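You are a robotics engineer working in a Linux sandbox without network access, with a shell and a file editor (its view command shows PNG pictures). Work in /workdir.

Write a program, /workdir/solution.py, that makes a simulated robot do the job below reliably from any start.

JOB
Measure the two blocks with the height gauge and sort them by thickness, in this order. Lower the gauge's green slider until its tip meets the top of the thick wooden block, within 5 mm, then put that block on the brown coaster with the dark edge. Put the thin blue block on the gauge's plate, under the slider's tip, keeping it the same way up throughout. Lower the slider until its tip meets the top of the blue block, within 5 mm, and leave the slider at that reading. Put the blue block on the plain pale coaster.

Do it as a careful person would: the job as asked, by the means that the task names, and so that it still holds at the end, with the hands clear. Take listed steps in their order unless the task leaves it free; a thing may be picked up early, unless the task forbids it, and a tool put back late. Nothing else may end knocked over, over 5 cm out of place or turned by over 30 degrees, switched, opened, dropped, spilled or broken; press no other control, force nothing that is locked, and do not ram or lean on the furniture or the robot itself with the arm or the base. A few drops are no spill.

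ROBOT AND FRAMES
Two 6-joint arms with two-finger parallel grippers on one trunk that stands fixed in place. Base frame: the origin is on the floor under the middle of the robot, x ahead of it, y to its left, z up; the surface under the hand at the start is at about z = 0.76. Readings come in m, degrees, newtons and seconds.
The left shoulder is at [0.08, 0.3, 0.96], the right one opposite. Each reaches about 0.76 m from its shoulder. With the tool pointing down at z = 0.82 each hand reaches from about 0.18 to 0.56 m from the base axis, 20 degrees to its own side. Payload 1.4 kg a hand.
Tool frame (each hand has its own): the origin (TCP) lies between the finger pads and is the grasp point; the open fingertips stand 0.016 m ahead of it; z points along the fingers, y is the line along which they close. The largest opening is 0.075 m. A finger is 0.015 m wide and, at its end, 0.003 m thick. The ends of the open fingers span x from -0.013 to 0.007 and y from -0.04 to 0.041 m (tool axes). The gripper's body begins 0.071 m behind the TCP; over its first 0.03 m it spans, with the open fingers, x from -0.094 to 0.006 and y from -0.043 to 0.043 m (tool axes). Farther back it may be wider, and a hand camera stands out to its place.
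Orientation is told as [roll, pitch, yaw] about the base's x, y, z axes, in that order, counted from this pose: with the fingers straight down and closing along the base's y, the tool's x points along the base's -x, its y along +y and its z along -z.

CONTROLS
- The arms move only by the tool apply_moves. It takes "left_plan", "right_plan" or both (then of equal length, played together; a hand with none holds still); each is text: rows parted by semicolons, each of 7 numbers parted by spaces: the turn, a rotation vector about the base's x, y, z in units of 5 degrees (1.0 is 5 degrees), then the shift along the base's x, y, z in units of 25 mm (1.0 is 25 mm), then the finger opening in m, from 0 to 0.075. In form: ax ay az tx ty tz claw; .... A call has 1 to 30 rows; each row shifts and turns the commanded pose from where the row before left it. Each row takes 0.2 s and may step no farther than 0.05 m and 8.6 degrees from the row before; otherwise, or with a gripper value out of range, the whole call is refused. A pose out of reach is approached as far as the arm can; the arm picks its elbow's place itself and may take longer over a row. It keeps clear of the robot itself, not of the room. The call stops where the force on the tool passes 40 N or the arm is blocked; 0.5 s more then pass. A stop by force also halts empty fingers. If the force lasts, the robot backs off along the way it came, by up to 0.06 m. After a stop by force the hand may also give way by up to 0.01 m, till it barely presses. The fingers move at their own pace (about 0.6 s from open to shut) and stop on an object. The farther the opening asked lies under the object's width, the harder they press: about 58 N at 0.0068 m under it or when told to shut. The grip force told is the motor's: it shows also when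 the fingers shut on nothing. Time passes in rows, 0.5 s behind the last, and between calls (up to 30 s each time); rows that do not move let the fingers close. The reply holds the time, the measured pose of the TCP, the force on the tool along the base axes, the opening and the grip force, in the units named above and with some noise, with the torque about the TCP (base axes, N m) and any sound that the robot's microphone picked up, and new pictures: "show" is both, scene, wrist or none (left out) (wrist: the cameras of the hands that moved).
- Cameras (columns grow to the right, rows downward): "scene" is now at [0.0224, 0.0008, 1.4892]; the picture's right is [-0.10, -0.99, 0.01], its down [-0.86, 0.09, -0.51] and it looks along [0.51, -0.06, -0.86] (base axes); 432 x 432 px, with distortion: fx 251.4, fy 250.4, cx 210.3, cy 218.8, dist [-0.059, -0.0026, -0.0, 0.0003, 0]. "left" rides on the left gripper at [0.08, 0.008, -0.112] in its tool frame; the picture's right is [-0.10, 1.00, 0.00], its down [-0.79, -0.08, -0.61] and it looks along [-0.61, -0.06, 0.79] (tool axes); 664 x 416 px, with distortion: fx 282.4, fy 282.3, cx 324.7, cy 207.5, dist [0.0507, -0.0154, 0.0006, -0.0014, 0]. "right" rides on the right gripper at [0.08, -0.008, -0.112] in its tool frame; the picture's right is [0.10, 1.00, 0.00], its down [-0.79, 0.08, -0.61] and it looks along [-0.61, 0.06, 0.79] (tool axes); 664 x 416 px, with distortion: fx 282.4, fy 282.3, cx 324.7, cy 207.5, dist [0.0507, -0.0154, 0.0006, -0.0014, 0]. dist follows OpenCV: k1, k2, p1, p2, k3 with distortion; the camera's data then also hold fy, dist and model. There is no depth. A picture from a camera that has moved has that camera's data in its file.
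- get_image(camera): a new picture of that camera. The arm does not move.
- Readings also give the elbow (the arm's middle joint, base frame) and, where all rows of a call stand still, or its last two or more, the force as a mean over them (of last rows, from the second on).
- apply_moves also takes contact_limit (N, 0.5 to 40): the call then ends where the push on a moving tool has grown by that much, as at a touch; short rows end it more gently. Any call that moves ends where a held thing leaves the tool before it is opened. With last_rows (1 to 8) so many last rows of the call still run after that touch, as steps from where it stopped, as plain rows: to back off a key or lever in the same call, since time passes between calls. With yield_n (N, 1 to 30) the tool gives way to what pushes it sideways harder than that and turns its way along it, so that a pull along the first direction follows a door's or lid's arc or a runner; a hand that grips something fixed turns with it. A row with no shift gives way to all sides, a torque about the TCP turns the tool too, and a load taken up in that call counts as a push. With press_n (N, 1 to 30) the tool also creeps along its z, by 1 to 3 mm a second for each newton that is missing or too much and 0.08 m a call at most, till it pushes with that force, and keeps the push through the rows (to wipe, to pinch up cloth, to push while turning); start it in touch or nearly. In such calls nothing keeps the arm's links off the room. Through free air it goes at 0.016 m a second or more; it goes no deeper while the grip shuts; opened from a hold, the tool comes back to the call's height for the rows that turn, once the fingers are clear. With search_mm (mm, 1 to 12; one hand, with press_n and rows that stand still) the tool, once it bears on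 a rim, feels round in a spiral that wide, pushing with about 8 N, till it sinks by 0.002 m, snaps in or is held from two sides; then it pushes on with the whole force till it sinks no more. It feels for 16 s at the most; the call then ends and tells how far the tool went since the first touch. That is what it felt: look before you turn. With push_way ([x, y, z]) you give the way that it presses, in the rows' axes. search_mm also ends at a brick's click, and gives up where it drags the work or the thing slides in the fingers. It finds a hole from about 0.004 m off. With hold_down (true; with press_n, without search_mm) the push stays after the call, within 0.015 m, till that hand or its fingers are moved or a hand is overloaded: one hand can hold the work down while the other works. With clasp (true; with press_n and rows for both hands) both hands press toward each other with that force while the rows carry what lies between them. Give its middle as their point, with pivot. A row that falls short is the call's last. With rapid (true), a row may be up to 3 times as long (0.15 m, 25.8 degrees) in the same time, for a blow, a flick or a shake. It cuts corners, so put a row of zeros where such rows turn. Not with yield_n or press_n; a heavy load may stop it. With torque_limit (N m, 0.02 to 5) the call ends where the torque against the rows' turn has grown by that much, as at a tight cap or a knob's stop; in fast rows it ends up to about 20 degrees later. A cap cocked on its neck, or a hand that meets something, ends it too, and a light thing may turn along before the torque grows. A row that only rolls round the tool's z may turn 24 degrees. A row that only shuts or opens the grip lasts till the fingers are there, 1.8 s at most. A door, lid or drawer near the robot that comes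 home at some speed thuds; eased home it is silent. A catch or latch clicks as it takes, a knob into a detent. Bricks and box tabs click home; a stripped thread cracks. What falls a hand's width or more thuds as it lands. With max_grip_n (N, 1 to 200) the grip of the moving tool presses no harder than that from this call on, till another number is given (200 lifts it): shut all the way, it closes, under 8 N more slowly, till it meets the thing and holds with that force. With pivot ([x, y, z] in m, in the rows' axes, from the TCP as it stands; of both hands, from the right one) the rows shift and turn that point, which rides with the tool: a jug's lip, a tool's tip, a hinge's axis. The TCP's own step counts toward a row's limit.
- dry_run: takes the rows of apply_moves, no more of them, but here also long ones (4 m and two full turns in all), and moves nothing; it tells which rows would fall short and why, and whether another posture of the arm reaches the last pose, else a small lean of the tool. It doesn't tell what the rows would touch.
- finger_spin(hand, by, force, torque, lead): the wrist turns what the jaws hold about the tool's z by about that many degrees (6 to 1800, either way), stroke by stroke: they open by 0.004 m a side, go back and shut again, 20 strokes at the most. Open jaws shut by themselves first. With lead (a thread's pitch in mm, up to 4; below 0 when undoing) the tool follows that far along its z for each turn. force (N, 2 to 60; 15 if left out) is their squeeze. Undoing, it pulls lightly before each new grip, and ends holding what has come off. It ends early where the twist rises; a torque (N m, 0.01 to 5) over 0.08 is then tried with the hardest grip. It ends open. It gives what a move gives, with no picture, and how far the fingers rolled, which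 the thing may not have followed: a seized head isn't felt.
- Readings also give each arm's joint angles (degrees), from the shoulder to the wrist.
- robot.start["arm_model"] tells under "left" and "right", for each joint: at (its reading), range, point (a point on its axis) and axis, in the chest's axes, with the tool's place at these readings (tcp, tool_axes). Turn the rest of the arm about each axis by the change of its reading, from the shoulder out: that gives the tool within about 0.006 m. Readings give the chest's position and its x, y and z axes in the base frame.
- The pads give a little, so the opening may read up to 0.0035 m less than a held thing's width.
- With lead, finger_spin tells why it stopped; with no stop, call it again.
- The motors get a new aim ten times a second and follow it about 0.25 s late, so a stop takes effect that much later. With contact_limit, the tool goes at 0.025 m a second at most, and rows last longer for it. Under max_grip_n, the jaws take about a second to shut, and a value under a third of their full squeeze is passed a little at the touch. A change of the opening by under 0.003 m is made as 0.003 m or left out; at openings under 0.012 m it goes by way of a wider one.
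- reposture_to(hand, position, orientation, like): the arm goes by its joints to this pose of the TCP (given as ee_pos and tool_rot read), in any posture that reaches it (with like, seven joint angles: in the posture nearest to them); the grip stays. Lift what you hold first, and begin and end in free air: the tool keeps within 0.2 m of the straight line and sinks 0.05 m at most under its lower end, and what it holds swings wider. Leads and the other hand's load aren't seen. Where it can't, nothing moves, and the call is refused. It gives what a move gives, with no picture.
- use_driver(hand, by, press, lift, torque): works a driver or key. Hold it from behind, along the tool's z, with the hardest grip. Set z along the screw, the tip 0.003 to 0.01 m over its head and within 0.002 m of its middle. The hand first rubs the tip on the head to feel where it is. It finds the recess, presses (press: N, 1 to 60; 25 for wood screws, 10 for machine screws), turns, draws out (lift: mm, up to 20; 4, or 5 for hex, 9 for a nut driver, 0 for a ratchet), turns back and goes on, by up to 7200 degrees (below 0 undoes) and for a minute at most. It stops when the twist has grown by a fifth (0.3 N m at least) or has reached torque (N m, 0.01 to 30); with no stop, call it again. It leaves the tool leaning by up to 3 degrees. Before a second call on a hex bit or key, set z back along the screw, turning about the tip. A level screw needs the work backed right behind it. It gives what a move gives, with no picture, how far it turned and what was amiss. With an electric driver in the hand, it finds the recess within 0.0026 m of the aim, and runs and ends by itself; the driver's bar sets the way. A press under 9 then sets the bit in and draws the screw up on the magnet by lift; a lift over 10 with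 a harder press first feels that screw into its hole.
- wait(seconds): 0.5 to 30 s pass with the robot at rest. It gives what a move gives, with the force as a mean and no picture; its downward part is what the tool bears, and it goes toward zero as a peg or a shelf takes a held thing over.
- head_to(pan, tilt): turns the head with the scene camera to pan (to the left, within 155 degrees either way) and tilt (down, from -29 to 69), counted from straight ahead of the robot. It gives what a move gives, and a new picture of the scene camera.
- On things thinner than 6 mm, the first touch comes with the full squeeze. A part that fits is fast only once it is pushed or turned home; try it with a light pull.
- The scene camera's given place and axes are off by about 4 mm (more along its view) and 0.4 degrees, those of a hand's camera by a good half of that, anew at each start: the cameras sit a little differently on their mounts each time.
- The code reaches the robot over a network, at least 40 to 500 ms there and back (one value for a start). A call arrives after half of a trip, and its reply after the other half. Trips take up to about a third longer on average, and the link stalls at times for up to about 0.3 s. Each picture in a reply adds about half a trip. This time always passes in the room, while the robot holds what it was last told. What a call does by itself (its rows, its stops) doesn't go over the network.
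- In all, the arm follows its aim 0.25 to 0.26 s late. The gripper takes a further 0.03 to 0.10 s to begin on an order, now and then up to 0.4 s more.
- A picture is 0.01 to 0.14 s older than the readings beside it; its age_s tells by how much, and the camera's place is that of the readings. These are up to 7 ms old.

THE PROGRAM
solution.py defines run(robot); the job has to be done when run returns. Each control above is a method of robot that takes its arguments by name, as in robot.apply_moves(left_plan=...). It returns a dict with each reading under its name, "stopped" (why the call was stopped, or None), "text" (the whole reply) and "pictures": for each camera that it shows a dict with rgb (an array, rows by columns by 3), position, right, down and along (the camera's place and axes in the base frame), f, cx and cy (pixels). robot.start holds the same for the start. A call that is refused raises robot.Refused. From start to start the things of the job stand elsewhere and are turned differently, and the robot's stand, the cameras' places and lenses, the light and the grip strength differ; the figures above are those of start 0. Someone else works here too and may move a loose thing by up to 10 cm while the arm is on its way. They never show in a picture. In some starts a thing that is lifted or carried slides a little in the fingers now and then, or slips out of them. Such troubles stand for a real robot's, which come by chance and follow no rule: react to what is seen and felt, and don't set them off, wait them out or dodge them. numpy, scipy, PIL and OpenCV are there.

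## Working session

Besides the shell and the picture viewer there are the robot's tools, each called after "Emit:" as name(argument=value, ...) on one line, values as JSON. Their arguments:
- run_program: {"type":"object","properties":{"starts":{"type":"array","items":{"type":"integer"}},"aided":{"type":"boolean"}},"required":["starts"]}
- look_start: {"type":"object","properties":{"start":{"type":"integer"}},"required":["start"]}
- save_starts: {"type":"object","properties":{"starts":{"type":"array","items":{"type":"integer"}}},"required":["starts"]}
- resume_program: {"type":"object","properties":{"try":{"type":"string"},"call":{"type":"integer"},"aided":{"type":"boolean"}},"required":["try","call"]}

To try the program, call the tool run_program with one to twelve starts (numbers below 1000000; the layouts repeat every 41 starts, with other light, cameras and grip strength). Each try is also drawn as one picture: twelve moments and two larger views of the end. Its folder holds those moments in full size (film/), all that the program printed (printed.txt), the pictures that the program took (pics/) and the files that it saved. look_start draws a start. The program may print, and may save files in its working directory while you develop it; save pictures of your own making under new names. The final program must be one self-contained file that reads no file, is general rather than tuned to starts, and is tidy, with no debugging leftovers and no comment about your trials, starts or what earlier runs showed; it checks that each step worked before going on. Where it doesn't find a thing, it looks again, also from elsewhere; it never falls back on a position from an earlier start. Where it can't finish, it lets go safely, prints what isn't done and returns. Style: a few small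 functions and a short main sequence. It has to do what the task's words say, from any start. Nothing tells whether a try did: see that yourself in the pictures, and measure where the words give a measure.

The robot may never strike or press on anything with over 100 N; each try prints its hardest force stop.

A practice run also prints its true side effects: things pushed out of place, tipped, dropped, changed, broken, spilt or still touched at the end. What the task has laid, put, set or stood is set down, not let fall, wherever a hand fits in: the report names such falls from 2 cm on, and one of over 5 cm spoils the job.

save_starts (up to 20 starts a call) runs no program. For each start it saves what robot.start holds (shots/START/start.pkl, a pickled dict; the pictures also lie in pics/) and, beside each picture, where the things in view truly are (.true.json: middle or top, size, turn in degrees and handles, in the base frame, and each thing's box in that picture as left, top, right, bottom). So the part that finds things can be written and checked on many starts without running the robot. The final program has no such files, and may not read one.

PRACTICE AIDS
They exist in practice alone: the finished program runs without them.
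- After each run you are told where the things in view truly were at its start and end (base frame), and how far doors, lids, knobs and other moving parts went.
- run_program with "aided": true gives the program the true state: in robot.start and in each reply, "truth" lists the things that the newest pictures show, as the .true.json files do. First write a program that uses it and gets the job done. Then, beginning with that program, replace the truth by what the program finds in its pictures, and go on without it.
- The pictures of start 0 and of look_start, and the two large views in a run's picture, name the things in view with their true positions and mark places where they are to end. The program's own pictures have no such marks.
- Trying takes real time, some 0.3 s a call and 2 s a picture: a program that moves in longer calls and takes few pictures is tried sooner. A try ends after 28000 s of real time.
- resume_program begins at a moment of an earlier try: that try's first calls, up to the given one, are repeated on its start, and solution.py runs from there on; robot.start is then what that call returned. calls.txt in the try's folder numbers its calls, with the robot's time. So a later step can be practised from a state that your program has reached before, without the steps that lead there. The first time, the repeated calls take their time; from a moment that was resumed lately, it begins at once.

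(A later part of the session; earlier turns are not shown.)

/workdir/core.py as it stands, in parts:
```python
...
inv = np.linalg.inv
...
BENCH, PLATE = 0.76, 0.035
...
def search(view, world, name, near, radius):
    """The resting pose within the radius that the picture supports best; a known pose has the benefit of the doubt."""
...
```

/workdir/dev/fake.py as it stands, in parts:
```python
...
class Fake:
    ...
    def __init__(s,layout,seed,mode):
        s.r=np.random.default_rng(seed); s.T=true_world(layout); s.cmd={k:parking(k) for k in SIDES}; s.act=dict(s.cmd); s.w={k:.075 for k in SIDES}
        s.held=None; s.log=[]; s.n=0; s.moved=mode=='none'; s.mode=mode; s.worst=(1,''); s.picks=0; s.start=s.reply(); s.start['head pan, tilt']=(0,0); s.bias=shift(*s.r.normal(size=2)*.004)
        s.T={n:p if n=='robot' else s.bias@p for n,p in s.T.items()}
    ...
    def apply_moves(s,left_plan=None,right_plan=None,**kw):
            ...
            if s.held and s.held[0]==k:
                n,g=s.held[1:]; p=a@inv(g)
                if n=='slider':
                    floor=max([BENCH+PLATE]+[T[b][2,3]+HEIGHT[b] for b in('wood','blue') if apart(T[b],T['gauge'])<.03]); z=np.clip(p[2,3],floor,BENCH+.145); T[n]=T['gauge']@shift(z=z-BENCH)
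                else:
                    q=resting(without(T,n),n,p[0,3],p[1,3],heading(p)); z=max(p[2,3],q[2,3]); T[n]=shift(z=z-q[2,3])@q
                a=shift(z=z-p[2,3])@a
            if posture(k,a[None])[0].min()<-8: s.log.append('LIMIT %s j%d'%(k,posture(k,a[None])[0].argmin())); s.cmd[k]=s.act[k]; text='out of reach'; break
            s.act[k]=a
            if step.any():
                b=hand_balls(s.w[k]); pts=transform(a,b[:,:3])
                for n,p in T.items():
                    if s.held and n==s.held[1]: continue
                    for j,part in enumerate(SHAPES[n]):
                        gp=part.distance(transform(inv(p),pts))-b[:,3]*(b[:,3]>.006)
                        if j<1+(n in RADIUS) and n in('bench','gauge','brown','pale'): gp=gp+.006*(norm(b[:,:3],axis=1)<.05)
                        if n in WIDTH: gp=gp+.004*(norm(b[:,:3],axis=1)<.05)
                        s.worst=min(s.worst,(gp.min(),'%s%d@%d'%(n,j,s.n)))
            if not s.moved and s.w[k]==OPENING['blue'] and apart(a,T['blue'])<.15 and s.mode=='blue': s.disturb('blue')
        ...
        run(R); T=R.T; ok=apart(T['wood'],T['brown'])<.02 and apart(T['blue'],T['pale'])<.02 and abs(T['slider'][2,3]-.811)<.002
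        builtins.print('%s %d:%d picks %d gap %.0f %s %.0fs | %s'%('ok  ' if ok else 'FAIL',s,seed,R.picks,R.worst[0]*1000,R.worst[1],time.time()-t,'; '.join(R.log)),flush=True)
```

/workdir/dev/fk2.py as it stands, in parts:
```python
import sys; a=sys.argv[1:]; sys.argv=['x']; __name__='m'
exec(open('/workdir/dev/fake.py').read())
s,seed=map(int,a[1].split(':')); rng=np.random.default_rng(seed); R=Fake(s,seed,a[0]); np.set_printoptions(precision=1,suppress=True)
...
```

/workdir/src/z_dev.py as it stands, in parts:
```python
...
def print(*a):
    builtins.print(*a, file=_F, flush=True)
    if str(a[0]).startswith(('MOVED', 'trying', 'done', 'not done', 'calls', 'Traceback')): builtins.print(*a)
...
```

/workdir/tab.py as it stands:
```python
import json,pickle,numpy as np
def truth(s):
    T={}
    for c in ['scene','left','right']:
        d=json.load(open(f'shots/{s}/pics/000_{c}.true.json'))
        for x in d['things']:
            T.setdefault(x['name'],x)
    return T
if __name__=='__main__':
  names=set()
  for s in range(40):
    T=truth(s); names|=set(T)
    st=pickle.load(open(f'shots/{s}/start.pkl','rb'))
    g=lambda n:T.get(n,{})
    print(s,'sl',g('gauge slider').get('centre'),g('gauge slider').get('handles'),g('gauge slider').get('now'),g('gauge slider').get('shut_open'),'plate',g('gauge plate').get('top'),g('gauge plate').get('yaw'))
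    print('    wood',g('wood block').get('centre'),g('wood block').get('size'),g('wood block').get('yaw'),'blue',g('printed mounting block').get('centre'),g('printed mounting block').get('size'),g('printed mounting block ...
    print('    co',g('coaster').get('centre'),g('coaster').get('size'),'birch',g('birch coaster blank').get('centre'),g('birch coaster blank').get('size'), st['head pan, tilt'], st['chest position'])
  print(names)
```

Emit:
run_program(starts=[46,47,41,77,49,50], aided=true)

```text
start 46: the program ran to its end; ended at 393 s after 163 calls; force stops 0; side effects: none; picture: runs/021_start46/film.png
truly, at the start (base frame, m): gauge slider middle [0.579, -0.092, 0.926], slid to 0.0015 (shut 0.0, open 0.109); wood block middle [0.523, -0.028, 0.842], turned -135.0 degrees; coaster middle [0.478, -0.221, 0.765], turned 37.0 degrees; printed mounting block middle [0.402, -0.083, 0.768], turned 75.0 degrees; gauge plate top [0.527, -0.032, 0.795], turned -135.0 degrees; birch coaster blank middle [0.342, -0.363, 0.764], turned 132.0 degrees; whip finisher middle [0.438, -0.414, 0.764], turned -131.0 degrees; bead head hook middle [0.528, -0.295, 0.762], turned 135.0 degrees; bead head hook middle [0.571, -0.252, 0.762], turned 135.0 degrees; resin head fly middle [0.454, -0.499, 0.775], turned -135.0 degrees; ultraviolet torch middle [0.576, -0.407, 0.773], turned -60.0 degrees; dubbing pick middle [0.328, -0.512, 0.764], turned -140.0 degrees; blue block hole neck middle [0.402, -0.083, 0.771], slid to -0.0 (shut 0.0, open 0.005); cork pad middle [0.467, -0.509, 0.766], turned -135.0 degrees; resin head fly middle [0.474, -0.518, 0.775], turned -135.0 degrees; bead head hook middle [0.613, -0.21, 0.762], turned 135.0 degrees
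truly, at the end (base frame, m): gauge slider middle [0.579, -0.092, 0.834], slid to 0.0936 (shut 0.0, open 0.109); wood block middle [0.489, -0.217, 0.817], turned -149.0 degrees; coaster middle [0.479, -0.22, 0.765], turned 37.0 degrees; printed mounting block middle [0.339, -0.361, 0.776], turned 26.0 degrees; gauge plate top [0.527, -0.032, 0.795], turned -135.0 degrees; birch coaster blank middle [0.342, -0.363, 0.764], turned 132.0 degrees; fly reel middle [0.281, -0.607, 0.783], turned -135.0 degrees; dubbing pick middle [0.328, -0.512, 0.764], turned -140.0 degrees; line wax tin middle [0.071, -0.636, 0.77], turned -135.0 degrees; fly reel middle [0.19, -0.699, 0.783], turned -135.0 degrees; line winder crank middle [0.317, -0.756, 0.854], turned to 0.0 degrees (shut 0.0, open 360.0); line winder zero button middle [0.272, -0.739, 0.792], slid to -0.0 (shut 0.0, open 0.003); resin head fly middle [0.454, -0.499, 0.775], turned -135.0 degrees; line winder cradle middle [0.424, -0.665, 0.794], turned to 0.0 degrees (shut 0.0, open 360.0); resin head fly middle [0.474, -0.518, 0.775], turned -135.0 degrees; cork pad middle [0.467, -0.509, 0.766], turned -135.0 degrees
truly, parts that move: gauge slider slides from 0 (shut) to 109 (open) mm: 1.5 at the start, 1.5 to 94.2 on the way, 93.6 at the end; blue block hole neck slides from 0 (shut) to 5 (open) mm: -0 at the start, -0 to -0 on the way, 0 at the end; line winder crank turns from 0 (shut) to 360 (open) degrees: 0 at the start, 0 to 0 on the way, 0 at the end; line winder cradle turns from 0 (shut) to 360 (open) degrees: 0 at the start, 0 to 0 on the way, 0 at the end; line winder supply spool turns from 0 (shut) to 360 (open) degrees: 0 at the start, 0 to 0 on the way, 0 at the end; rotary vise crank turns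 from 0 (shut) to 360 (open) degrees: 0 at the start, 0 to 0 on the way, 0 at the end; rotary vise cam lever turns from 0 (shut) to 70 (open) degrees: 70 at the start, 70 to 70 on the way, 70 at the end; magnifier lamp head turns from 0 (shut) to 50 (open) degrees: -0 at the start, -0 to -0 on the way, -0 at the end
done
calls 163 sim time 392.5 cpu 114

start 47: the program ran to its end; ended at 387 s after 166 calls; force stops 0; side effects: none; picture: runs/021_start47/film.png
truly, at the start (base frame, m): gauge slider middle [0.579, -0.021, 0.926], slid to 0.0015 (shut 0.0, open 0.109); wood block middle [0.523, 0.042, 0.842], turned -135.0 degrees; coaster middle [0.46, -0.163, 0.765], turned -135.0 degrees; printed mounting block middle [0.418, -0.039, 0.768], turned -56.0 degrees; gauge plate top [0.527, 0.039, 0.795], turned -135.0 degrees; birch coaster blank middle [0.346, -0.276, 0.764], turned -52.0 degrees; whip finisher middle [0.438, -0.343, 0.764], turned -131.0 degrees; resin head fly middle [0.454, -0.428, 0.775], turned -135.0 degrees; dubbing pick middle [0.328, -0.442, 0.764], turned -140.0 degrees; bead head hook middle [0.528, -0.224, 0.762], turned 135.0 degrees; cork pad middle [0.467, -0.438, 0.766], turned -135.0 degrees; resin head fly middle [0.474, -0.448, 0.775], turned -135.0 degrees; ultraviolet torch switch middle [0.575, -0.337, 0.792], turned to -18.0 degrees (shut -18.0, open 18.0); ultraviolet torch middle [0.576, -0.336, 0.773], turned -60.0 degrees; gauge clear button middle [0.437, 0.058, 0.778], slid to -0.0 (shut 0.0, open 0.003); blue block hole neck middle [0.418, -0.039, 0.771], slid to -0.0 (shut 0.0, open 0.005)
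truly, at the end (base frame, m): gauge slider middle [0.579, -0.021, 0.834], slid to 0.0928 (shut 0.0, open 0.109); wood block middle [0.47, -0.159, 0.817], turned -134.0 degrees; coaster middle [0.46, -0.162, 0.765], turned -135.0 degrees; printed mounting block middle [0.351, -0.279, 0.776], turned -59.0 degrees; gauge plate top [0.527, 0.039, 0.795], turned -135.0 degrees; birch coaster blank middle [0.347, -0.276, 0.764], turned -52.0 degrees; fly reel middle [0.281, -0.536, 0.783], turned -135.0 degrees; line winder crank middle [0.317, -0.685, 0.854], turned to 0.0 degrees (shut 0.0, open 360.0); fly reel middle [0.19, -0.628, 0.783], turned -135.0 degrees; line winder zero button middle [0.272, -0.668, 0.792], slid to -0.0 (shut 0.0, open 0.003); dubbing pick middle [0.328, -0.442, 0.764], turned -140.0 degrees; line winder supply spool middle [0.431, -0.672, 0.854], turned to 0.0 degrees (shut 0.0, open 360.0); line winder cradle middle [0.424, -0.594, 0.794], turned to 0.0 degrees (shut 0.0, open 360.0); resin head fly middle [0.454, -0.428, 0.775], turned -135.0 degrees; resin head fly middle [0.474, -0.448, 0.775], turned -135.0 degrees; cork pad middle [0.467, -0.438, 0.766], turned -135.0 degrees
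truly, parts that move: gauge slider slides from 0 (shut) to 109 (open) mm: 1.5 at the start, 1.5 to 94.2 on the way, 92.8 at the end; ultraviolet torch switch turns from -18 (shut) to 18 (open) degrees: -18 at the start, -18 to -18 on the way, -18 at the end; gauge clear button slides from 0 (shut) to 3 (open) mm: -0 at the start, -0 to -0 on the way, -0 at the end; blue block hole neck slides from 0 (shut) to 5 (open) mm: -0 at the start, -0 to -0 on the way, 0 at the end; line winder crank turns from 0 (shut) to 360 (open) degrees: 0 at the start, 0 to 0 on the way, 0 at the end; line winder cradle turns from 0 (shut) to 360 (open) degrees: 0 at the start, 0 to 0 on the way, 0 at the end; line winder supply spool turns from 0 (shut) to 360 (open) degrees: 0 at the start, 0 to 0 on the way, 0 at the end; rotary vise crank turns from 0 (shut) to 360 (open) degrees: 0 at the start, 0 to 0 on the way, 0 at the end
done
calls 166 sim time 387.4 cpu 105

start 41: the program ran to its end; ended at 397 s after 169 calls; force stops 0; side effects: none; picture: runs/021_start41/film.png
truly, at the start (base frame, m): gauge slider middle [0.544, 0.014, 0.926], slid to 0.0015 (shut 0.0, open 0.109); wood block middle [0.488, 0.078, 0.842], turned -135.0 degrees; coaster middle [0.436, -0.112, 0.765], turned 8.0 degrees; printed mounting block middle [0.349, 0.001, 0.768], turned 127.0 degrees; gauge plate top [0.491, 0.074, 0.795], turned -135.0 degrees; birch coaster blank middle [0.199, -0.168, 0.764], turned 124.0 degrees; dubbing pick middle [0.293, -0.406, 0.764], turned -140.0 degrees; whip finisher middle [0.403, -0.308, 0.764], turned -131.0 degrees; resin head fly middle [0.419, -0.392, 0.775], turned -135.0 degrees; cork pad middle [0.431, -0.403, 0.766],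 turned -135.0 degrees; resin head fly middle [0.438, -0.412, 0.775], turned -135.0 degrees; gauge clear button middle [0.402, 0.093, 0.778], slid to -0.0 (shut 0.0, open 0.003); bead head hook middle [0.493, -0.189, 0.762], turned 135.0 degrees; line winder cradle middle [0.389, -0.559, 0.794], turned to 0.0 degrees (shut 0.0, open 360.0); ultraviolet torch switch middle [0.539, -0.302, 0.792], turned to -18.0 degrees (shut -18.0, open 18.0); ultraviolet torch middle [0.541, -0.301, 0.773], turned -60.0 degrees
truly, at the end (base frame, m): gauge slider middle [0.544, 0.014, 0.834], slid to 0.0933 (shut 0.0, open 0.109); wood block middle [0.441, -0.106, 0.817], turned -134.0 degrees; coaster middle [0.436, -0.111, 0.765], turned 8.0 degrees; printed mounting block middle [0.199, -0.169, 0.776], turned 30.0 degrees; gauge plate top [0.491, 0.074, 0.795], turned -135.0 degrees; birch coaster blank middle [0.199, -0.168, 0.764], turned 124.0 degrees; line winder crank middle [0.282, -0.65, 0.854], turned to 0.0 degrees (shut 0.0, open 360.0); fly reel middle [0.246, -0.501, 0.783], turned -135.0 degrees; fly reel middle [0.154, -0.593, 0.783], turned -135.0 degrees; line winder zero button middle [0.237, -0.633, 0.792], slid to -0.0 (shut 0.0, open 0.003); dubbing pick middle [0.293, -0.406, 0.764], turned -140.0 degrees; line winder supply spool middle [0.396, -0.636, 0.854], turned to 0.0 degrees (shut 0.0, open 360.0); line winder cradle middle [0.389, -0.559, 0.794], turned to 0.0 degrees (shut 0.0, open 360.0); resin head fly middle [0.419, -0.392, 0.775], turned -135.0 degrees; resin head fly middle [0.438, -0.412, 0.775], turned -135.0 degrees; cork pad middle [0.431, -0.403, 0.766], turned -135.0 degrees
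truly, parts that move: gauge slider slides from 0 (shut) to 109 (open) mm: 1.5 at the start, 1.5 to 94.2 on the way, 93.3 at the end; gauge clear button slides from 0 (shut) to 3 (open) mm: -0 at the start, -0 to -0 on the way, -0 at the end; line winder cradle turns from 0 (shut) to 360 (open) degrees: 0 at the start, 0 to 0 on the way, 0 at the end; ultraviolet torch switch turns from -18 (shut) to 18 (open) degrees: -18 at the start, -18 to -18 on the way, -18 at the end; line winder crank turns from 0 (shut) to 360 (open) degrees: 0 at the start, 0 to 0 on the way, 0 at the end; line winder zero button slides from 0 (shut) to 3 (open) mm: -0 at the start, -0 to -0 on the way, -0 at the end; line winder supply spool turns from 0 (shut) to 360 (open) degrees: 0 at the start, 0 to 0 on the way, 0 at the end; rotary vise crank turns from 0 (shut) to 360 (open) degrees: 0 at the start, 0 to 0 on the way, 0 at the end
done
calls 169 sim time 397.2 cpu 107

start 77: the program ran to its end; ended at 403 s after 169 calls; force stops 0; side effects: none; picture: runs/021_start77/film.png
truly, at the start (base frame, m): gauge slider middle [0.579, -0.021, 0.926], slid to 0.0015 (shut 0.0, open 0.109); wood block middle [0.523, 0.042, 0.842], turned -135.0 degrees; coaster middle [0.389, -0.257, 0.765], turned -46.0 degrees; printed mounting block middle [0.405, -0.015, 0.768], turned 100.0 degrees; gauge plate top [0.527, 0.039, 0.795], turned -135.0 degrees; birch coaster blank middle [0.225, -0.195, 0.764], turned -167.0 degrees; whip finisher middle [0.438, -0.343, 0.764], turned -131.0 degrees; resin head fly middle [0.454, -0.428, 0.775], turned -135.0 degrees; dubbing pick middle [0.328, -0.442, 0.764], turned -140.0 degrees; bead head hook middle [0.528,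 -0.224, 0.762], turned 135.0 degrees; cork pad middle [0.467, -0.438, 0.766], turned -135.0 degrees; resin head fly middle [0.474, -0.448, 0.775], turned -135.0 degrees; ultraviolet torch switch middle [0.575, -0.337, 0.792], turned to -18.0 degrees (shut -18.0, open 18.0); ultraviolet torch middle [0.576, -0.336, 0.773], turned -60.0 degrees; gauge clear button middle [0.437, 0.058, 0.778], slid to -0.0 (shut 0.0, open 0.003); hook hone middle [0.58, -0.509, 0.768], turned -55.0 degrees
truly, at the end (base frame, m): gauge slider middle [0.579, -0.021, 0.834], slid to 0.0928 (shut 0.0, open 0.109); wood block middle [0.395, -0.255, 0.817], turned -136.0 degrees; coaster middle [0.39, -0.257, 0.765], turned -46.0 degrees; printed mounting block middle [0.22, -0.193, 0.776], turned 58.0 degrees; gauge plate top [0.527, 0.039, 0.795], turned -135.0 degrees; birch coaster blank middle [0.225, -0.195, 0.764], turned -167.0 degrees; fly reel middle [0.281, -0.536, 0.783], turned -135.0 degrees; line winder crank middle [0.317, -0.685, 0.854], turned to 0.0 degrees (shut 0.0, open 360.0); fly reel middle [0.19, -0.628, 0.783], turned -135.0 degrees; line winder zero button middle [0.272, -0.668, 0.792], slid to -0.0 (shut 0.0, open 0.003); dubbing pick middle [0.328, -0.442, 0.764], turned -140.0 degrees; line winder supply spool middle [0.431, -0.672, 0.854], turned to 0.0 degrees (shut 0.0, open 360.0); line winder cradle middle [0.424, -0.594, 0.794], turned to 0.0 degrees (shut 0.0, open 360.0); resin head fly middle [0.454, -0.428, 0.775], turned -135.0 degrees; resin head fly middle [0.474, -0.448, 0.775], turned -135.0 degrees; cork pad middle [0.467, -0.438, 0.766], turned -135.0 degrees
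truly, parts that move: gauge slider slides from 0 (shut) to 109 (open) mm: 1.5 at the start, 1.5 to 94.2 on the way, 92.8 at the end; ultraviolet torch switch turns from -18 (shut) to 18 (open) degrees: -18 at the start, -18 to -18 on the way, -18 at the end; gauge clear button slides from 0 (shut) to 3 (open) mm: -0 at the start, -0 to -0 on the way, -0 at the end; line winder cradle turns from 0 (shut) to 360 (open) degrees: 0 at the start, 0 to 0 on the way, 0 at the end; line winder crank turns from 0 (shut) to 360 (open) degrees: 0 at the start, 0 to 0 on the way, 0 at the end; line winder supply spool turns from 0 (shut) to 360 (open) degrees: 0 at the start, 0 to 0 on the way, 0 at the end; rotary vise crank turns from 0 (shut) to 360 (open) degrees: 0 at the start, 0 to 0 on the way, 0 at the end; rotary vise cam lever turns from 0 (shut) to 70 (open) degrees: 70 at the start, 70 to 70 on the way, 70 at the end
done
calls 169 sim time 403.2 cpu 111

start 49: the program ran to its end; ended at 432 s after 189 calls; force stops 0; side effects: none; picture: runs/021_start49/film.png
truly, at the start (base frame, m): gauge slider middle [0.474, 0.395, 0.926], slid to 0.0015 (shut 0.0, open 0.109); wood block middle [0.39, 0.4, 0.842], turned -90.0 degrees; coaster middle [0.481, 0.244, 0.765], turned 104.0 degrees; printed mounting block middle [0.364, 0.273, 0.768], turned -1.0 degrees; birch coaster blank middle [0.493, 0.053, 0.764], turned 34.0 degrees; wax applicator middle [0.39, -0.34, 0.78], turned -90.0 degrees; line wax tin middle [0.5, -0.35, 0.77], turned -90.0 degrees; fly reel middle [0.628, -0.31, 0.783], turned -90.0 degrees; fly reel middle [0.628, -0.18, 0.783], turned -90.0 degrees; gauge clear button middle [0.318, 0.35, 0.778], slid to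 -0.0 (shut 0.0, open 0.003); dubbing pick middle [0.594, -0.08, 0.764], turned -95.0 degrees; height gauge middle [0.43, 0.4, 0.89], turned -90.0 degrees; line winder crank middle [0.759, -0.26, 0.854], turned to 0.0 degrees (shut 0.0, open 360.0); line winder cradle middle [0.77, -0.12, 0.794], turned to 0.0 degrees (shut 0.0, open 360.0); resin head fly middle [0.673, 0.018, 0.775], turned -90.0 degrees; bobbin holder middle [0.606, 0.641, 0.767], turned -98.0 degrees
truly, at the end (base frame, m): gauge slider middle [0.475, 0.395, 0.835], slid to 0.0923 (shut 0.0, open 0.109); wood block middle [0.489, 0.246, 0.817], turned -149.0 degrees; coaster middle [0.481, 0.244, 0.765], turned 104.0 degrees; printed mounting block middle [0.497, 0.051, 0.776], turned -44.0 degrees; gauge plate top [0.395, 0.4, 0.795], turned -90.0 degrees; birch coaster blank middle [0.493, 0.053, 0.764], turned 34.0 degrees; gauge clear button middle [0.319, 0.35, 0.778], slid to -0.0 (shut 0.0, open 0.003); wax applicator middle [0.39, -0.34, 0.78], turned -90.0 degrees; height gauge middle [0.43, 0.4, 0.89], turned -90.0 degrees; line wax tin middle [0.5, -0.35, 0.77], turned -90.0 degrees
truly, parts that move: gauge slider slides from 0 (shut) to 109 (open) mm: 1.5 at the start, 1.5 to 94.2 on the way, 92.3 at the end; gauge clear button slides from 0 (shut) to 3 (open) mm: -0 at the start, -0 to -0 on the way, -0 at the end; line winder crank turns from 0 (shut) to 360 (open) degrees: 0 at the start, 0 to 0 on the way, 0 at the end; line winder cradle turns from 0 (shut) to 360 (open) degrees: 0 at the start, 0 to 0 on the way, 0 at the end; blue block hole neck slides from 0 (shut) to 5 (open) mm: -0 at the start, -0 to -0 on the way, 0 at the end; rotary vise crank turns from 0 (shut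) to 360 (open) degrees: 0 at the start, 0 to 0 on the way, 0 at the end; ultraviolet torch switch turns from -18 (shut) to 18 (open) degrees: -18 at the start, -18 to -18 on the way, -18 at the end; rotary vise cam lever turns from 0 (shut) to 70 (open) degrees: 70 at the start, 70 to 70 on the way, 70 at the end
done
calls 189 sim time 432.3 cpu 130

start 50: the program ran to its end; ended at 447 s after 189 calls; force stops 0; side effects: none; picture: runs/021_start50/film.png
truly, at the start (base frame, m): gauge slider middle [0.721, -0.021, 0.926], slid to 0.0015 (shut 0.0, open 0.109); wood block middle [0.665, 0.042, 0.842], turned -135.0 degrees; coaster middle [0.59, -0.107, 0.765], turned -23.0 degrees; printed mounting block middle [0.467, -0.146, 0.768], turned 27.0 degrees; gauge plate top [0.668, 0.039, 0.795], turned -135.0 degrees; birch coaster blank middle [0.338, -0.223, 0.764], turned 37.0 degrees; dubbing pick middle [0.469, -0.442, 0.764], turned -140.0 degrees; blue block hole neck middle [0.467, -0.146, 0.771], slid to -0.0 (shut 0.0, open 0.005); whip finisher middle [0.58, -0.343, 0.764], turned -131.0 degrees; fly reel middle [0.423, -0.536, 0.783], turned -135.0 degrees; cork pad middle [0.608, -0.438, 0.766], turned -135.0 degrees; bead head hook middle [0.67, -0.224, 0.762], turned 135.0 degrees; gauge clear button middle [0.579, 0.058, 0.778], slid to -0.0 (shut 0.0, open 0.003); ultraviolet torch middle [0.718, -0.336, 0.773], turned -60.0 degrees; line wax tin middle [0.212, -0.566, 0.77], turned -135.0 degrees; line winder cradle middle [0.566, -0.594, 0.794], turned to 0.0 degrees (shut 0.0, open 360.0)
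truly, at the end (base frame, m): gauge slider middle [0.721, -0.021, 0.834], slid to 0.0932 (shut 0.0, open 0.109); wood block middle [0.594, -0.108, 0.817], turned -134.0 degrees; coaster middle [0.591, -0.107, 0.765], turned -23.0 degrees; printed mounting block middle [0.34, -0.227, 0.776], turned 30.0 degrees; gauge plate top [0.668, 0.039, 0.795], turned -135.0 degrees; birch coaster blank middle [0.338, -0.223, 0.764], turned 37.0 degrees; wax applicator middle [0.141, -0.481, 0.78], turned -135.0 degrees; line wax tin middle [0.212, -0.566, 0.77], turned -135.0 degrees; fly reel middle [0.331, -0.628, 0.783], turned -135.0 degrees; fly reel middle [0.423, -0.536, 0.783], turned -135.0 degrees; line winder zero button middle [0.414, -0.668, 0.792], slid to -0.0 (shut 0.0, open 0.003); line winder crank middle [0.459, -0.685, 0.854], turned to 0.0 degrees (shut 0.0, open 360.0); dubbing pick middle [0.469, -0.442, 0.764], turned -140.0 degrees; line winder cradle middle [0.566, -0.594, 0.794], turned to 0.0 degrees (shut 0.0, open 360.0); line winder supply spool middle [0.573, -0.672, 0.854], turned to 0.0 degrees (shut 0.0, open 360.0)
truly, parts that move: gauge slider slides from 0 (shut) to 109 (open) mm: 1.5 at the start, 1.5 to 94.1 on the way, 93.2 at the end; blue block hole neck slides from 0 (shut) to 5 (open) mm: -0 at the start, -0 to -0 on the way, 0 at the end; gauge clear button slides from 0 (shut) to 3 (open) mm: -0 at the start, -0 to -0 on the way, -0 at the end; line winder cradle turns from 0 (shut) to 360 (open) degrees: 0 at the start, 0 to 0 on the way, 0 at the end; line winder crank turns from 0 (shut) to 360 (open) degrees: 0 at the start, 0 to 0 on the way, 0 at the end; line winder supply spool turns from 0 (shut) to 360 (open) degrees: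 0 at the start, 0 to 0 on the way, 0 at the end; rotary vise crank turns from 0 (shut) to 360 (open) degrees: 0 at the start, 0 to 0 on the way, 0 at the end; rotary vise cam lever turns from 0 (shut) to 70 (open) degrees: 70 at the start, 70 to 70 on the way, 70 at the end
MOVED blue by 61 mm at call 83
trying again: stopped in row 5 (left hand): the held thing left the tool; the commanded pose is now the measured one
done
calls 189 sim time 446.8 cpu 121
```

```bash
cd /workdir; cat > dev/wedge.py <<'E'
import sys,re,glob
for d in sorted(glob.glob('/workdir/runs/'+sys.argv[1])):
  L=open(d+'/detail.txt').read().split('\n')
  for nm in 'wood','blue':
    i=[k for k,l in enumerate(L) if 'took '+nm in l]
    if i:
        i=i[0] if nm=='wood' else i[-1]; t=[];rd=[]
        for l in L[i+1:]:
            if 'lifted' in l or 'TROUBLE' in l: break
            m=re.search(r'TRUTH %s.*, ([\d.]+), [-\d.]+, (\d+)\)$'%nm,l)
            if m: t.append((m.group(1),int(m.group(2))))
            m=re.search(r'reading ([\d.]+)',l)
            if m: rd.append(m.group(1))
        print(d[14:],nm,L[i].split()[0],t,rd,l.split()[0])
E
python dev/wedge.py '021*'; grep -n -B22 -A25 "left the tool" runs/021_start50/detail.txt | cut -c1-210 | head -90
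```

```text
021_start41 wood [41] [('0.795', 1), ('0.795', 3), ('0.805', 2), ('0.811', 1), ('0.823', 1)] ['95.6', '97.4'] [49]
021_start41 blue [137] [('0.795', 1), ('0.795', 1), ('0.797', 3), ('0.807', 1)] [] [142]
021_start46 wood [39] [('0.795', 1), ('0.801', 3), ('0.814', 1)] ['96.1', '97.2'] [44]
021_start46 blue [134] [('0.795', 1), ('0.795', 0), ('0.795', 2), ('0.804', 2), ('0.812', 1), ('0.808', 1)] ['16.5'] [141]
021_start47 wood [39] [('0.795', 1), ('0.795', 0), ('0.795', 4), ('0.807', 2), ('0.818', 0)] ['95.5', '96.3'] [46]
021_start47 blue [137] [('0.795', 1), ('0.795', 0), ('0.797', 3), ('0.809', 1)] ['17.2'] [142]
021_start49 wood [41] [('0.796', 2), ('0.814', 1)] ['96.2'] [45]
021_start49 blue [161] [('0.795', 2), ('0.795', 1), ('0.801', 3), ('0.809', 1)] ['17.7'] [166]
021_start50 wood [39] [('0.795', 1), ('0.795', 0), ('0.795', 3), ('0.807', 2), ('0.814', 1)] ['95.9'] [47]
021_start50 blue [158] [('0.795', 1), ('0.795', 0), ('0.795', 2), ('0.8', 2), ('0.807', 1)] ['16.8'] [164]
021_start77 wood [39] [('0.795', 1), ('0.796', 3), ('0.81', 1), ('0.818', 0)] ['95.7', '96.1'] [45]
021_start77 blue [140] [('0.795', 1), ('0.795', 0), ('0.797', 3), ('0.81', 0)] ['17.2'] [145]
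81-        ga(679 41 760 -44) wo(602 -105 770 45) bl(479 -146 760 -55) br(599 -105 760 -44) pa(348 -222 760 -44) rd 96.1 
82-    [71] travel left to [435.6 -84.1 820.2] off [ 3.4 -1.3  3.3] [ 0.  -0.2  0. ]
83-  [72] look left ('blue',) -> True corr [ 2.1 -1.  -3.3] [ 0.7  0.5 -0.1] | ga 0.36/0.29 sl 0.47/0.29 bl 0.75/1.00 br 0.66/0.50 pa 0.87/1.00 wo 0.71/0.60
84-        ga(679 41 760 -44) wo(601 -107 770 45) bl(476 -147 760 -63) br(599 -105 760 -44) pa(347 -222 760 -45) rd 95.8 
85-    [73] go off [-5.3 -0.2 -1.3] [-0.3  0.4 -0.2]
86-  [74] look left ('blue',) -> True corr [-3.7 -1.9  0.7] [ 0.3 -0.   0.1] | ga 0.07/0.05 sl 0.00/0.00 bl 0.72/1.00 br 0.68/0.52 pa 0.88/1.00 wo 0.83/0.67
87-        ga(679 41 760 -44) wo(602 -107 770 46) bl(476 -148 760 -62) br(600 -105 760 -44) pa(346 -221 760 -45) rd 95.8 
88-    [75] go off [ 0.8 -1.6  1.3] [-0.1 -0.3 -0.4]
89-    [76] go off [1.4 3.1 0.9] [ 0.1 -0.2  0. ]
90-    [77] go off [-0.4  0.8  0.3] [ 0.2 -0.2  0. ]
91-      TRUTH blue (0.467, -0.146, 0.76, 27.0, 0) -> (0.471, -0.145, 0.76, 26.0, 0)
92-  [78] took blue left width 41.1 off [ 0.2 -0.4  0.5] [ 0.3 -0.1  0. ]
93-    [78] go off [0. 0. 0.] [0. 0. 0.]
94-      TRUTH blue (0.471, -0.145, 0.76, 26.0, 0) -> (0.468, -0.143, 0.768, 26.0, 1)
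95-      TRUTH blue (0.468, -0.143, 0.768, 26.0, 1) -> (0.47, -0.145, 0.772, 26.0, 1)
96-    [81] go off [-0.4  0.7 -1.4] [0.3 0.5 0.1]
97-  [82] look left () -> True corr [ 1.   1.1 -1.8] [0.2 0.2 0.3] | ga 0.01/0.01 sl 0.00/0.00 br 0.64/0.47 pa 0.83/0.71 wo 0.76/0.54 bl 0.00/0.00
98-        ga(679 41 760 -44) wo(602 -107 770 46) bl(476 -146 772 -62) br(600 -105 760 -44) pa(346 -221 760 -45) rd 95.8 grip change [0. 0. 0.] [0. 0. 0.]
99-    [82] go off [ 0.   0.  -3.3] [0. 0. 0.]
100-  [82] lifted width 41.1
101-MOVED blue by 61 mm at call 83
102-      TRUTH blue (0.47, -0.145, 0.772, 26.0, 1) -> (0.409, -0.138, 0.76, 34.0, 0)
103:   [83] travel TROUBLE stopped in row 5 (left hand): the held thing left the tool; the commanded pose is now the measured one
104:   [83] deliver TROUBLE stopped in row 5 (left hand): the held thing left the tool; the commanded pose is now the measured one
105:trying again: stopped in row 5 (left hand): the held thing left the tool; the commanded pose is now the measured one
106-    [85] go off [ 1.  -2.7 -3.3] [0.2 0.1 0.1]
107-    [86] go off [-2.  -0.3  0.6] [-0.1 -0.2  0.3]
108-    [87] go off [ 2.2 -0.8  2. ] [-0.5 -0.2  0. ]
109-    [89] travel left to [ 200.  500. 1020.] off [ 1.4  4.2 -1.2] [-0.7  0.2 -0.7]
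110-[90] t=215 survey ga(679 41 760 -44) wo(600 -105 770 45) bl(419 -137 760 -57) br(599 -105 760 -44) pa(348 -222 760 -45) rd 95.8 | ga 0.74/0.81 sl 0.71/0.90 br 0.72/0.45 pa 0.88/1.00 wo 0.70/1.00 bl 0.79/1.0
111-  plan carry blue left tilt 52 [-24.1  -0.   20.2] None
112-    [93] travel left to [378.3 -73.7 820.2] off [-0.9  0.9  1.5] [0.1 0.1 1. ]
113-  [94] look left ('blue',) -> True corr [ 0.9 -1.2  1.5] [-0.5 -0.3 -0.4] | ga 0.31/0.26 sl 0.46/0.26 br 0.69/0.51 pa 0.91/1.00 wo 0.75/0.73 bl 0.76/1.00
114-        ga(679 41 760 -44) wo(601 -107 770 45) bl(418 -141 760 -55) br(599 -105 760 -44) pa(346 -222 760 -45) rd 96.2 
115-    [95] go off [-1.4  0.8  2. ] [-0.1 -0.3 -0.8]
116-  [96] look left ('blue',) -> True corr [-0.4 -1.3  0.5] [ 0.1 -0.   0.2] | ga 0.18/0.13 sl 0.40/0.13 br 0.71/0.52 pa 0.86/1.00 wo 0.83/0.73 bl 0.73/1.00
117-        ga(679 41 760 -44) wo(601 -107 770 45) bl(417 -141 760 -55) br(599 -106 760 -44) pa(345 -222 760 -45) rd 96.5 
118-    [97] go off [0.8 0.6 1.9] [ 0.  -0.2 -0.3]
119-    [98] go off [-1.   1.2 -1.6] [0.1 0.2 0. ]
120-    [99] go off [-0.6  0.6  0.1] [-0.1 -0.1  0.4]
121-  [100] took blue left width 41.1 off [-0.4  0.5  0.3] [-0.  -0.1  0.4]
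122-    [100] go off [0. 0. 0.] [0. 0. 0.]
123-      TRUTH blue (0.409, -0.138, 0.76, 34.0, 0) -> (0.411, -0.139, 0.776, 34.0, 0)
124-    [102] go off [ 1.6 -1.3  2.4] [-0.1  0.   0. ]
125-  [103] look left () -> True corr [-0.7 -0.1 -1. ] [ 0.1  0.1 -0. ] | ga 0.06/0.05 sl 0.00/0.00 br 0.67/0.56 pa 0.85/1.00 wo 0.89/0.94 bl 0.00/0.00
126-        ga(679 41 760 -44) wo(602 -107 770 46) bl(418 -142 776 -55) br(599 -105 760 -44) pa(344 -222 760 -45) rd 96.5 grip change [0. 0. 0.] [0. 0. 0.]
127-    [103] go off [0. 0. 0.] [0. 0. 0.]
128-  [103] lifted width 41.1
129-      TRUTH blue (0.411, -0.139, 0.776, 34.0, 0) -> (0.665, 0.035, 0.826, 59.0, 2)
130-    [104] travel left to [653.5  56.3 830.4] off [-3.4 -4.5 13.1] [-0.7 -1.1 -0.3]
```

```bash
cd /workdir; awk 'length>120 {print FILENAME":"FNR": "length": "$0}' src/[a-e]_*.py; python -m pyflakes core.py 2>&1 | head; python -m pycodestyle --max-line-length=120 core.py 2>&1 | head; sed -n '/^def keep_trying/,$p' core.py | head -30
```

```text
src/c_plan.py:176: 121:     places = transform(world["gauge"], np.array([(-0.048, 0, 0), (-0.04, -0.052, 0), (-0.04, -0.15, 0), (0.07, -0.16, 0),
src/e_job.py:8: 122: # For how many steps to press at a touch, and how far to ease off then. The wood's weight has the arm pulling up as it is.
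src/e_job.py:173: 121:             cost += apart(poses, world[name]) * (100 if attempt else 4) + (turns / 20 if attempt else (turns / 150) ** 2)
python3.13: No module named pyflakes
python3.13: No module named pycodestyle
def keep_trying(cell, step, *arguments):
    """Survey the bench and work on a step until the step says that it is done."""
    cell.setbacks = {side: [] for side in SIDES}
    for _ in range(8):
        try:
            cell.stand_aside()
            cell.survey()
            if step(cell, *arguments):
                return True
        except (Trouble, cell.robot.Refused) as trouble:
            print("trying again:", trouble)
            for side, arm in cell.arms.items():
                cell.setbacks[side].append(arm.pose)
    return False


def put(cell, name, goal):
    """One go at moving a block to its goal; true if it is there already."""
    if cell.lies_on(name, goal):
        return True
    if goal == "gauge" and cell.gap(name) < 0.006:
        height = BENCH + PLATE + 0.104
        side, grip = plan_slide(cell.world, height - cell.world["slider"][2, 3], cell.setbacks)
        cell.inspect(cell.arms[side])
        cell.move_slider(cell.arms[side], grip, height)
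        return False
    side, grip, lay_by = plan_carry(cell.world, name, cell.spot(goal), cell.setbacks)
    arm = cell.arms[side]
    if not arm.evidence.any():
        cell.inspect(arm)
```

View /workdir/runs/021_start50/film.png

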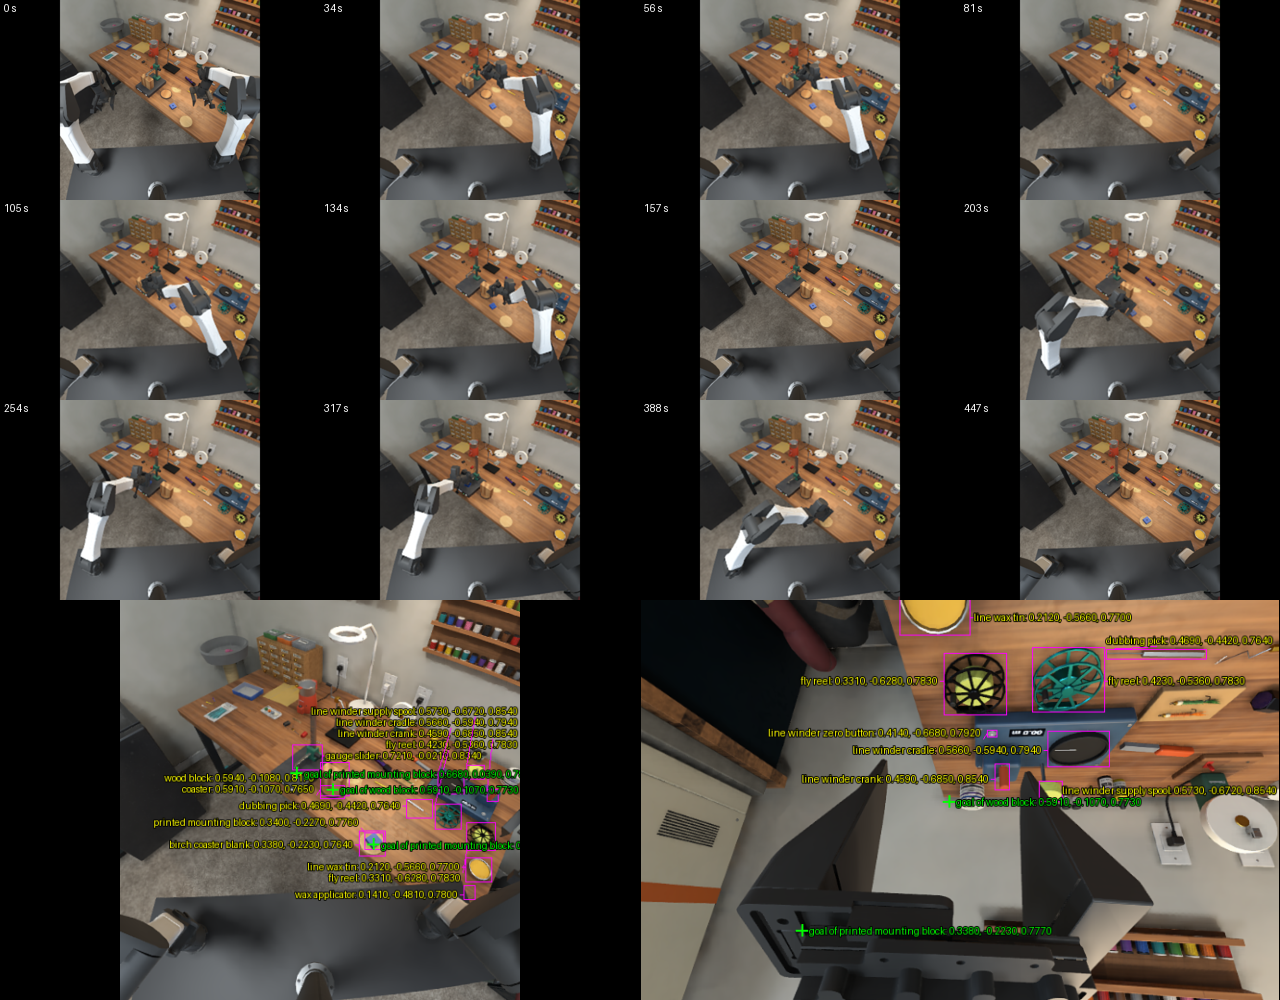

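```bash
cd /workdir; python - <<'E'
s=open('dev/fake.py').read()
s=s.replace("            s.act[k]=a\n","            s.act[k]=a\n            if s.held and s.held[1]!='slider': n=s.held[1]; s.edge[n]=min(s.edge.get(n,(1,0)),((inv(T['gauge'])@T[n])[0,3],s.n)); s.top[n]=max(s.top.get(n,0),T[n][2,3]-BENCH)\n")
s=s.replace("s.held=None; s.log=[];","s.held=None; s.log=[]; s.edge={}; s.top={};")
s=s.replace("'; '.join(R.log)),flush=True)","'; '.join(R.log)),'|',*['%s x%.0f@%d z%.0f'%(n,R.edge[n][0]*1000,R.edge[n][1],R.top[n]*1000) for n in R.edge],flush=True)")
open('dev/fake.py','w').write(s)
E
(python dev/fake.py none 9 17 18 34 0 1 2 3 4 5 > /tmp/e1.txt &) ; python dev/fake.py none 8 14 20 35 6 7 22 30 36 38; sleep 15; cat /tmp/e1.txt; python dev/lay.py | cut -c1-150 | head -41
```

```text
ok   8:91708 picks 6 gap 2 slider2@82 23s | done | wood x-79@35 z59 blue x-125@60 z55
ok   14:91934 picks 5 gap 0 bench0@48 18s | done | wood x-93@37 z61 blue x-54@107 z51
ok   20:92113 picks 5 gap 1 bench0@48 18s | done | wood x-89@37 z61 blue x-83@63 z67
ok   35:92291 picks 6 gap 1 gauge0@95 23s | done | wood x-101@36 z63 blue x-153@138 z53
ok   6:92522 picks 5 gap 5 slider1@93 23s | done | wood x-92@37 z60 blue x-153@109 z51
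ok   7:92756 picks 5 gap 4 gauge1@88 19s | done | wood x-76@35 z60 blue x-74@61 z52
ok   22:92944 picks 5 gap 6 gauge1@84 18s | done | wood x-61@35 z59 blue x-71@107 z53
ok   30:93125 picks 5 gap 2 slider1@92 17s | done | wood x-72@36 z61 blue x-59@107 z54
ok   36:93291 picks 5 gap 1 slider1@90 21s | done | wood x-53@34 z58 blue x-64@106 z55
ok   38:93501 picks 5 gap 3 gauge1@83 16s | done | wood x-90@35 z64 blue x-80@105 z55
ok   9:91708 picks 5 gap -1 bench0@46 17s | done | wood x-55@34 z61 blue x-140@61 z51
ok   17:91880 picks 5 gap -5 gauge0@93 17s | done | wood x-92@35 z62 blue x-144@59 z52
ok   18:92048 picks 5 gap -4 gauge0@93 18s | done | wood x-53@34 z60 blue x-144@61 z52
ok   34:92228 picks 5 gap -3 gauge0@93 17s | done | wood x-69@36 z62 blue x-61@106 z52
ok   0:92393 picks 5 gap 5 slider3@34 21s | done | wood x-60@36 z71 blue x-67@61 z52
ok   1:92602 picks 5 gap -4 gauge0@95 18s | done | wood x-54@38 z63 blue x-121@64 z50
ok   2:92778 picks 5 gap 0 slider3@35 17s | done | wood x-78@37 z62 blue x-151@63 z50
ok   3:92945 picks 5 gap 6 slider1@19 17s | done | wood x-146@35 z61 blue x-158@61 z51
ok   4:93112 picks 5 gap 6 robot0@118 19s | done | wood x-70@36 z62 blue x-103@61 z52
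ok   5:93302 picks 5 gap 8 pale0@118 19s | done | wood x-66@35 z62 blue x-78@63 z52
 0 g (0.516  0.050  -45) 0.57/0.48 | blue (-0.084 -0.153)   -8 0.42/0.42 | brown ( 0.058 -0.171) 0.42/0.56 | pale (-0.070 -0.378) 0.19/0.49
 1 g (0.622  0.014  -45) 0.63/0.59 | blue (-0.102 -0.151)  -20 0.47/0.50 | brown ( 0.060 -0.190) 0.49/0.66 | pale (-0.065 -0.293) 0.34/0.54
 2 g (0.622  0.014  -45) 0.63/0.59 | blue (-0.102 -0.182)   -4 0.44/0.50 | brown ( 0.012 -0.215) 0.45/0.61 | pale (-0.021 -0.360) 0.30/0.60
 3 g (0.622  0.014  -45) 0.63/0.59 | blue (-0.104 -0.173)   -7 0.45/0.50 | brown ( 0.030 -0.170) 0.49/0.63 | pale (-0.074 -0.327) 0.31/0.54
 4 g (0.516 -0.021  -45) 0.53/0.52 | blue (-0.077 -0.183)   44 0.34/0.48 | brown ( 0.050 -0.161) 0.40/0.60 | pale ( 0.006 -0.383) 0.19/0.63
 5 g (0.551 -0.056  -45) 0.54/0.57 | blue (-0.087 -0.124)   30 0.41/0.51 | brown ( 0.065 -0.168) 0.43/0.67 | pale ( 0.069 -0.365) 0.29/0.72
 6 g (0.551  0.014  -45) 0.58/0.53 | blue (-0.057 -0.132)  -11 0.44/0.49 | brown ( 0.060 -0.190) 0.42/0.61 | pale ( 0.060 -0.350) 0.29/0.64
 7 g (0.551  0.014  -45) 0.58/0.53 | blue (-0.106 -0.143)   -9 0.43/0.44 | brown ( 0.073 -0.247) 0.38/0.63 | pale (-0.084 -0.385) 0.19/0.52
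 8 g (0.430  0.400    0) 0.77/0.34 | blue (-0.066 -0.127)   -1 0.65/0.31 | brown ( 0.051 -0.156) 0.69/0.42 | pale ( 0.063 -0.347) 0.56/0.50
 9 g (0.693  0.014  -45) 0.69/0.66 | blue (-0.047 -0.273)  -18 0.44/0.60 | brown ( 0.012 -0.158) 0.56/0.67 | pale (-0.084 -0.419) 0.29/0.59
10 g (0.551  0.014  -45) 0.58/0.53 | blue (-0.102 -0.182)   35 0.39/0.45 | brown ( 0.017 -0.144) 0.45/0.57 | pale ( 0.053 -0.319) 0.31/0.63
11 g (0.622  0.014  -45) 0.63/0.59 | blue (-0.070 -0.135)   34 0.50/0.53 | brown ( 0.081 -0.251) 0.45/0.68 | pale (-0.049 -0.371) 0.28/0.58
12 g (0.587 -0.021  -45) 0.59/0.58 | blue (-0.077 -0.220)  -41 0.36/0.53 | brown ( 0.046 -0.196) 0.43/0.65 | pale (-0.043 -0.342) 0.26/0.59
13 g (0.551 -0.056  -45) 0.54/0.57 | blue (-0.058 -0.150)   -7 0.39/0.54 | brown ( 0.069 -0.150) 0.44/0.67 | pale (-0.077 -0.310) 0.23/0.56
14 g (0.580  0.200    0) 0.69/0.49 | blue (-0.086 -0.191)   12 0.53/0.52 | brown ( 0.071 -0.283) 0.63/0.70 | pale (-0.076 -0.394) 0.46/0.66
15 g (0.551  0.014  -45) 0.58/0.53 | blue (-0.059 -0.124)   42 0.45/0.49 | brown ( 0.088 -0.282) 0.36/0.65 | pale (-0.073 -0.233) 0.34/0.48
16 g (0.551  0.014  -45) 0.58/0.53 | blue (-0.044 -0.141)   22 0.44/0.51 | brown ( 0.054 -0.176) 0.43/0.60 | pale (-0.056 -0.385) 0.20/0.55
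17 g (0.693  0.014  -45) 0.69/0.66 | blue (-0.097 -0.141)    7 0.54/0.56 | brown ( 0.075 -0.266) 0.50/0.73 | pale (-0.024 -0.416) 0.32/0.65
18 g (0.693  0.014  -45) 0.69/0.66 | blue (-0.082 -0.139)  -10 0.55/0.58 | brown ( 0.082 -0.296) 0.48/0.73 | pale (-0.067 -0.267) 0.43/0.58
19 g (0.622  0.014  -45) 0.63/0.59 | blue (-0.073 -0.146)    3 0.48/0.53 | brown ( 0.042 -0.165) 0.50/0.64 | pale (-0.019 -0.350) 0.31/0.60
20 g (0.530  0.250    0) 0.70/0.43 | blue (-0.101 -0.139)   40 0.55/0.41 | brown ( 0.073 -0.272) 0.61/0.63 | pale ( 0.015 -0.406) 0.51/0.67
21 g (0.622  0.014  -45) 0.63/0.59 | blue (-0.106 -0.154)    5 0.47/0.50 | brown ( 0.072 -0.297) 0.41/0.68 | pale (-0.071 -0.348) 0.29/0.55
22 g (0.587  0.050  -45) 0.63/0.55 | blue (-0.051 -0.178)   -5 0.45/0.50 | brown ( 0.079 -0.315) 0.37/0.64 | pale (-0.078 -0.305) 0.32/0.48
23 g (0.551  0.014  -45) 0.58/0.53 | blue (-0.105 -0.221)  -31 0.35/0.45 | brown ( 0.080 -0.267) 0.37/0.64 | pale (-0.059 -0.392) 0.19/0.55
24 g (0.551  0.014  -45) 0.58/0.53 | blue (-0.091 -0.163)  -13 0.41/0.46 | brown ( 0.060 -0.190) 0.42/0.61 | pale (-0.059 -0.264) 0.31/0.50
25 g (0.551 -0.056  -45) 0.54/0.57 | blue (-0.055 -0.213)    3 0.33/0.56 | brown ( 0.048 -0.197) 0.39/0.66 | pale (-0.043 -0.387) 0.19/0.63
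26 g (0.587 -0.021  -45) 0.59/0.58 | blue (-0.072 -0.176)  -20 0.41/0.53 | brown ( 0.086 -0.277) 0.39/0.70 | pale (-0.063 -0.322) 0.27/0.56
27 g (0.622  0.014  -45) 0.63/0.59 | blue (-0.065 -0.204)  -25 0.43/0.53 | brown ( 0.055 -0.280) 0.41/0.66 | pale (-0.092 -0.404) 0.23/0.55
28 g (0.587 -0.021  -45) 0.59/0.58 | blue (-0.089 -0.150)   28 0.43/0.51 | brown ( 0.041 -0.153) 0.47/0.64 | pale ( 0.028 -0.284) 0.35/0.64
29 g (0.587 -0.021  -45) 0.59/0.58 | blue (-0.102 -0.209)   -3 0.37/0.50 | brown ( 0.056 -0.144) 0.48/0.66 | pale (-0.077 -0.371) 0.22/0.57
30 g (0.587  0.050  -45) 0.63/0.55 | blue (-0.032 -0.206)   13 0.42/0.52 | brown ( 0.074 -0.264) 0.41/0.63 | pale (-0.092 -0.352) 0.27/0.48
31 g (0.551  0.014  -45) 0.58/0.53 | blue (-0.052 -0.145)   26 0.43/0.50 | brown (-0.027 -0.270) 0.31/0.54 | pale (-0.035 -0.422) 0.17/0.58
32 g (0.587 -0.021  -45) 0.59/0.58 | blue (-0.091 -0.195)  -15 0.38/0.51 | brown ( 0.089 -0.262) 0.41/0.70 | pale (-0.017 -0.416) 0.22/0.64
33 g (0.587 -0.021  -45) 0.59/0.58 | blue (-0.033 -0.273)    7 0.33/0.58 | brown ( 0.029 -0.161) 0.46/0.63 | pale ( 0.021 -0.382) 0.27/0.66
34 g (0.693  0.014  -45) 0.69/0.66 | blue (-0.032 -0.235)   41 0.48/0.62 | brown ( 0.067 -0.252) 0.51/0.72 | pale (-0.041 -0.409) 0.32/0.63
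35 g (0.580  0.200    0) 0.69/0.49 | blue (-0.079 -0.191)  -22 0.54/0.53 | brown ( 0.046 -0.203) 0.64/0.64 | pale (-0.004 -0.409) 0.52/0.72
36 g (0.551  0.014  -45) 0.58/0.53 | blue (-0.083 -0.124)  -35 0.45/0.47 | brown ( 0.077 -0.306) 0.33/0.65 | pale (-0.083 -0.378) 0.20/0.52
37 g (0.551  0.014  -45) 0.58/0.53 | blue (-0.108 -0.180)  -40 0.39/0.44 | brown ( 0.053 -0.175) 0.43/0.60 | pale ( 0.072 -0.334) 0.31/0.65
38 g (0.516 -0.021  -45) 0.53/0.52 | blue (-0.058 -0.136)    8 0.39/0.49 | brown ( 0.064 -0.202) 0.37/0.62 | pale ( 0.032 -0.321) 0.25/0.62
39 g (0.551  0.014  -45) 0.58/0.53 | blue (-0.095 -0.158)   32 0.41/0.45 | brown ( 0.029 -0.168) 0.43/0.58 | pale ( 0.067 -0.319) 0.32/0.64
40 g (0.551  0.014  -45) 0.58/0.53 | blue (-0.065 -0.204)  -25 0.37/0.49 | brown ( 0.059 -0.259) 0.36/0.62 | pale (-0.005 -0.421) 0.19/0.61
```

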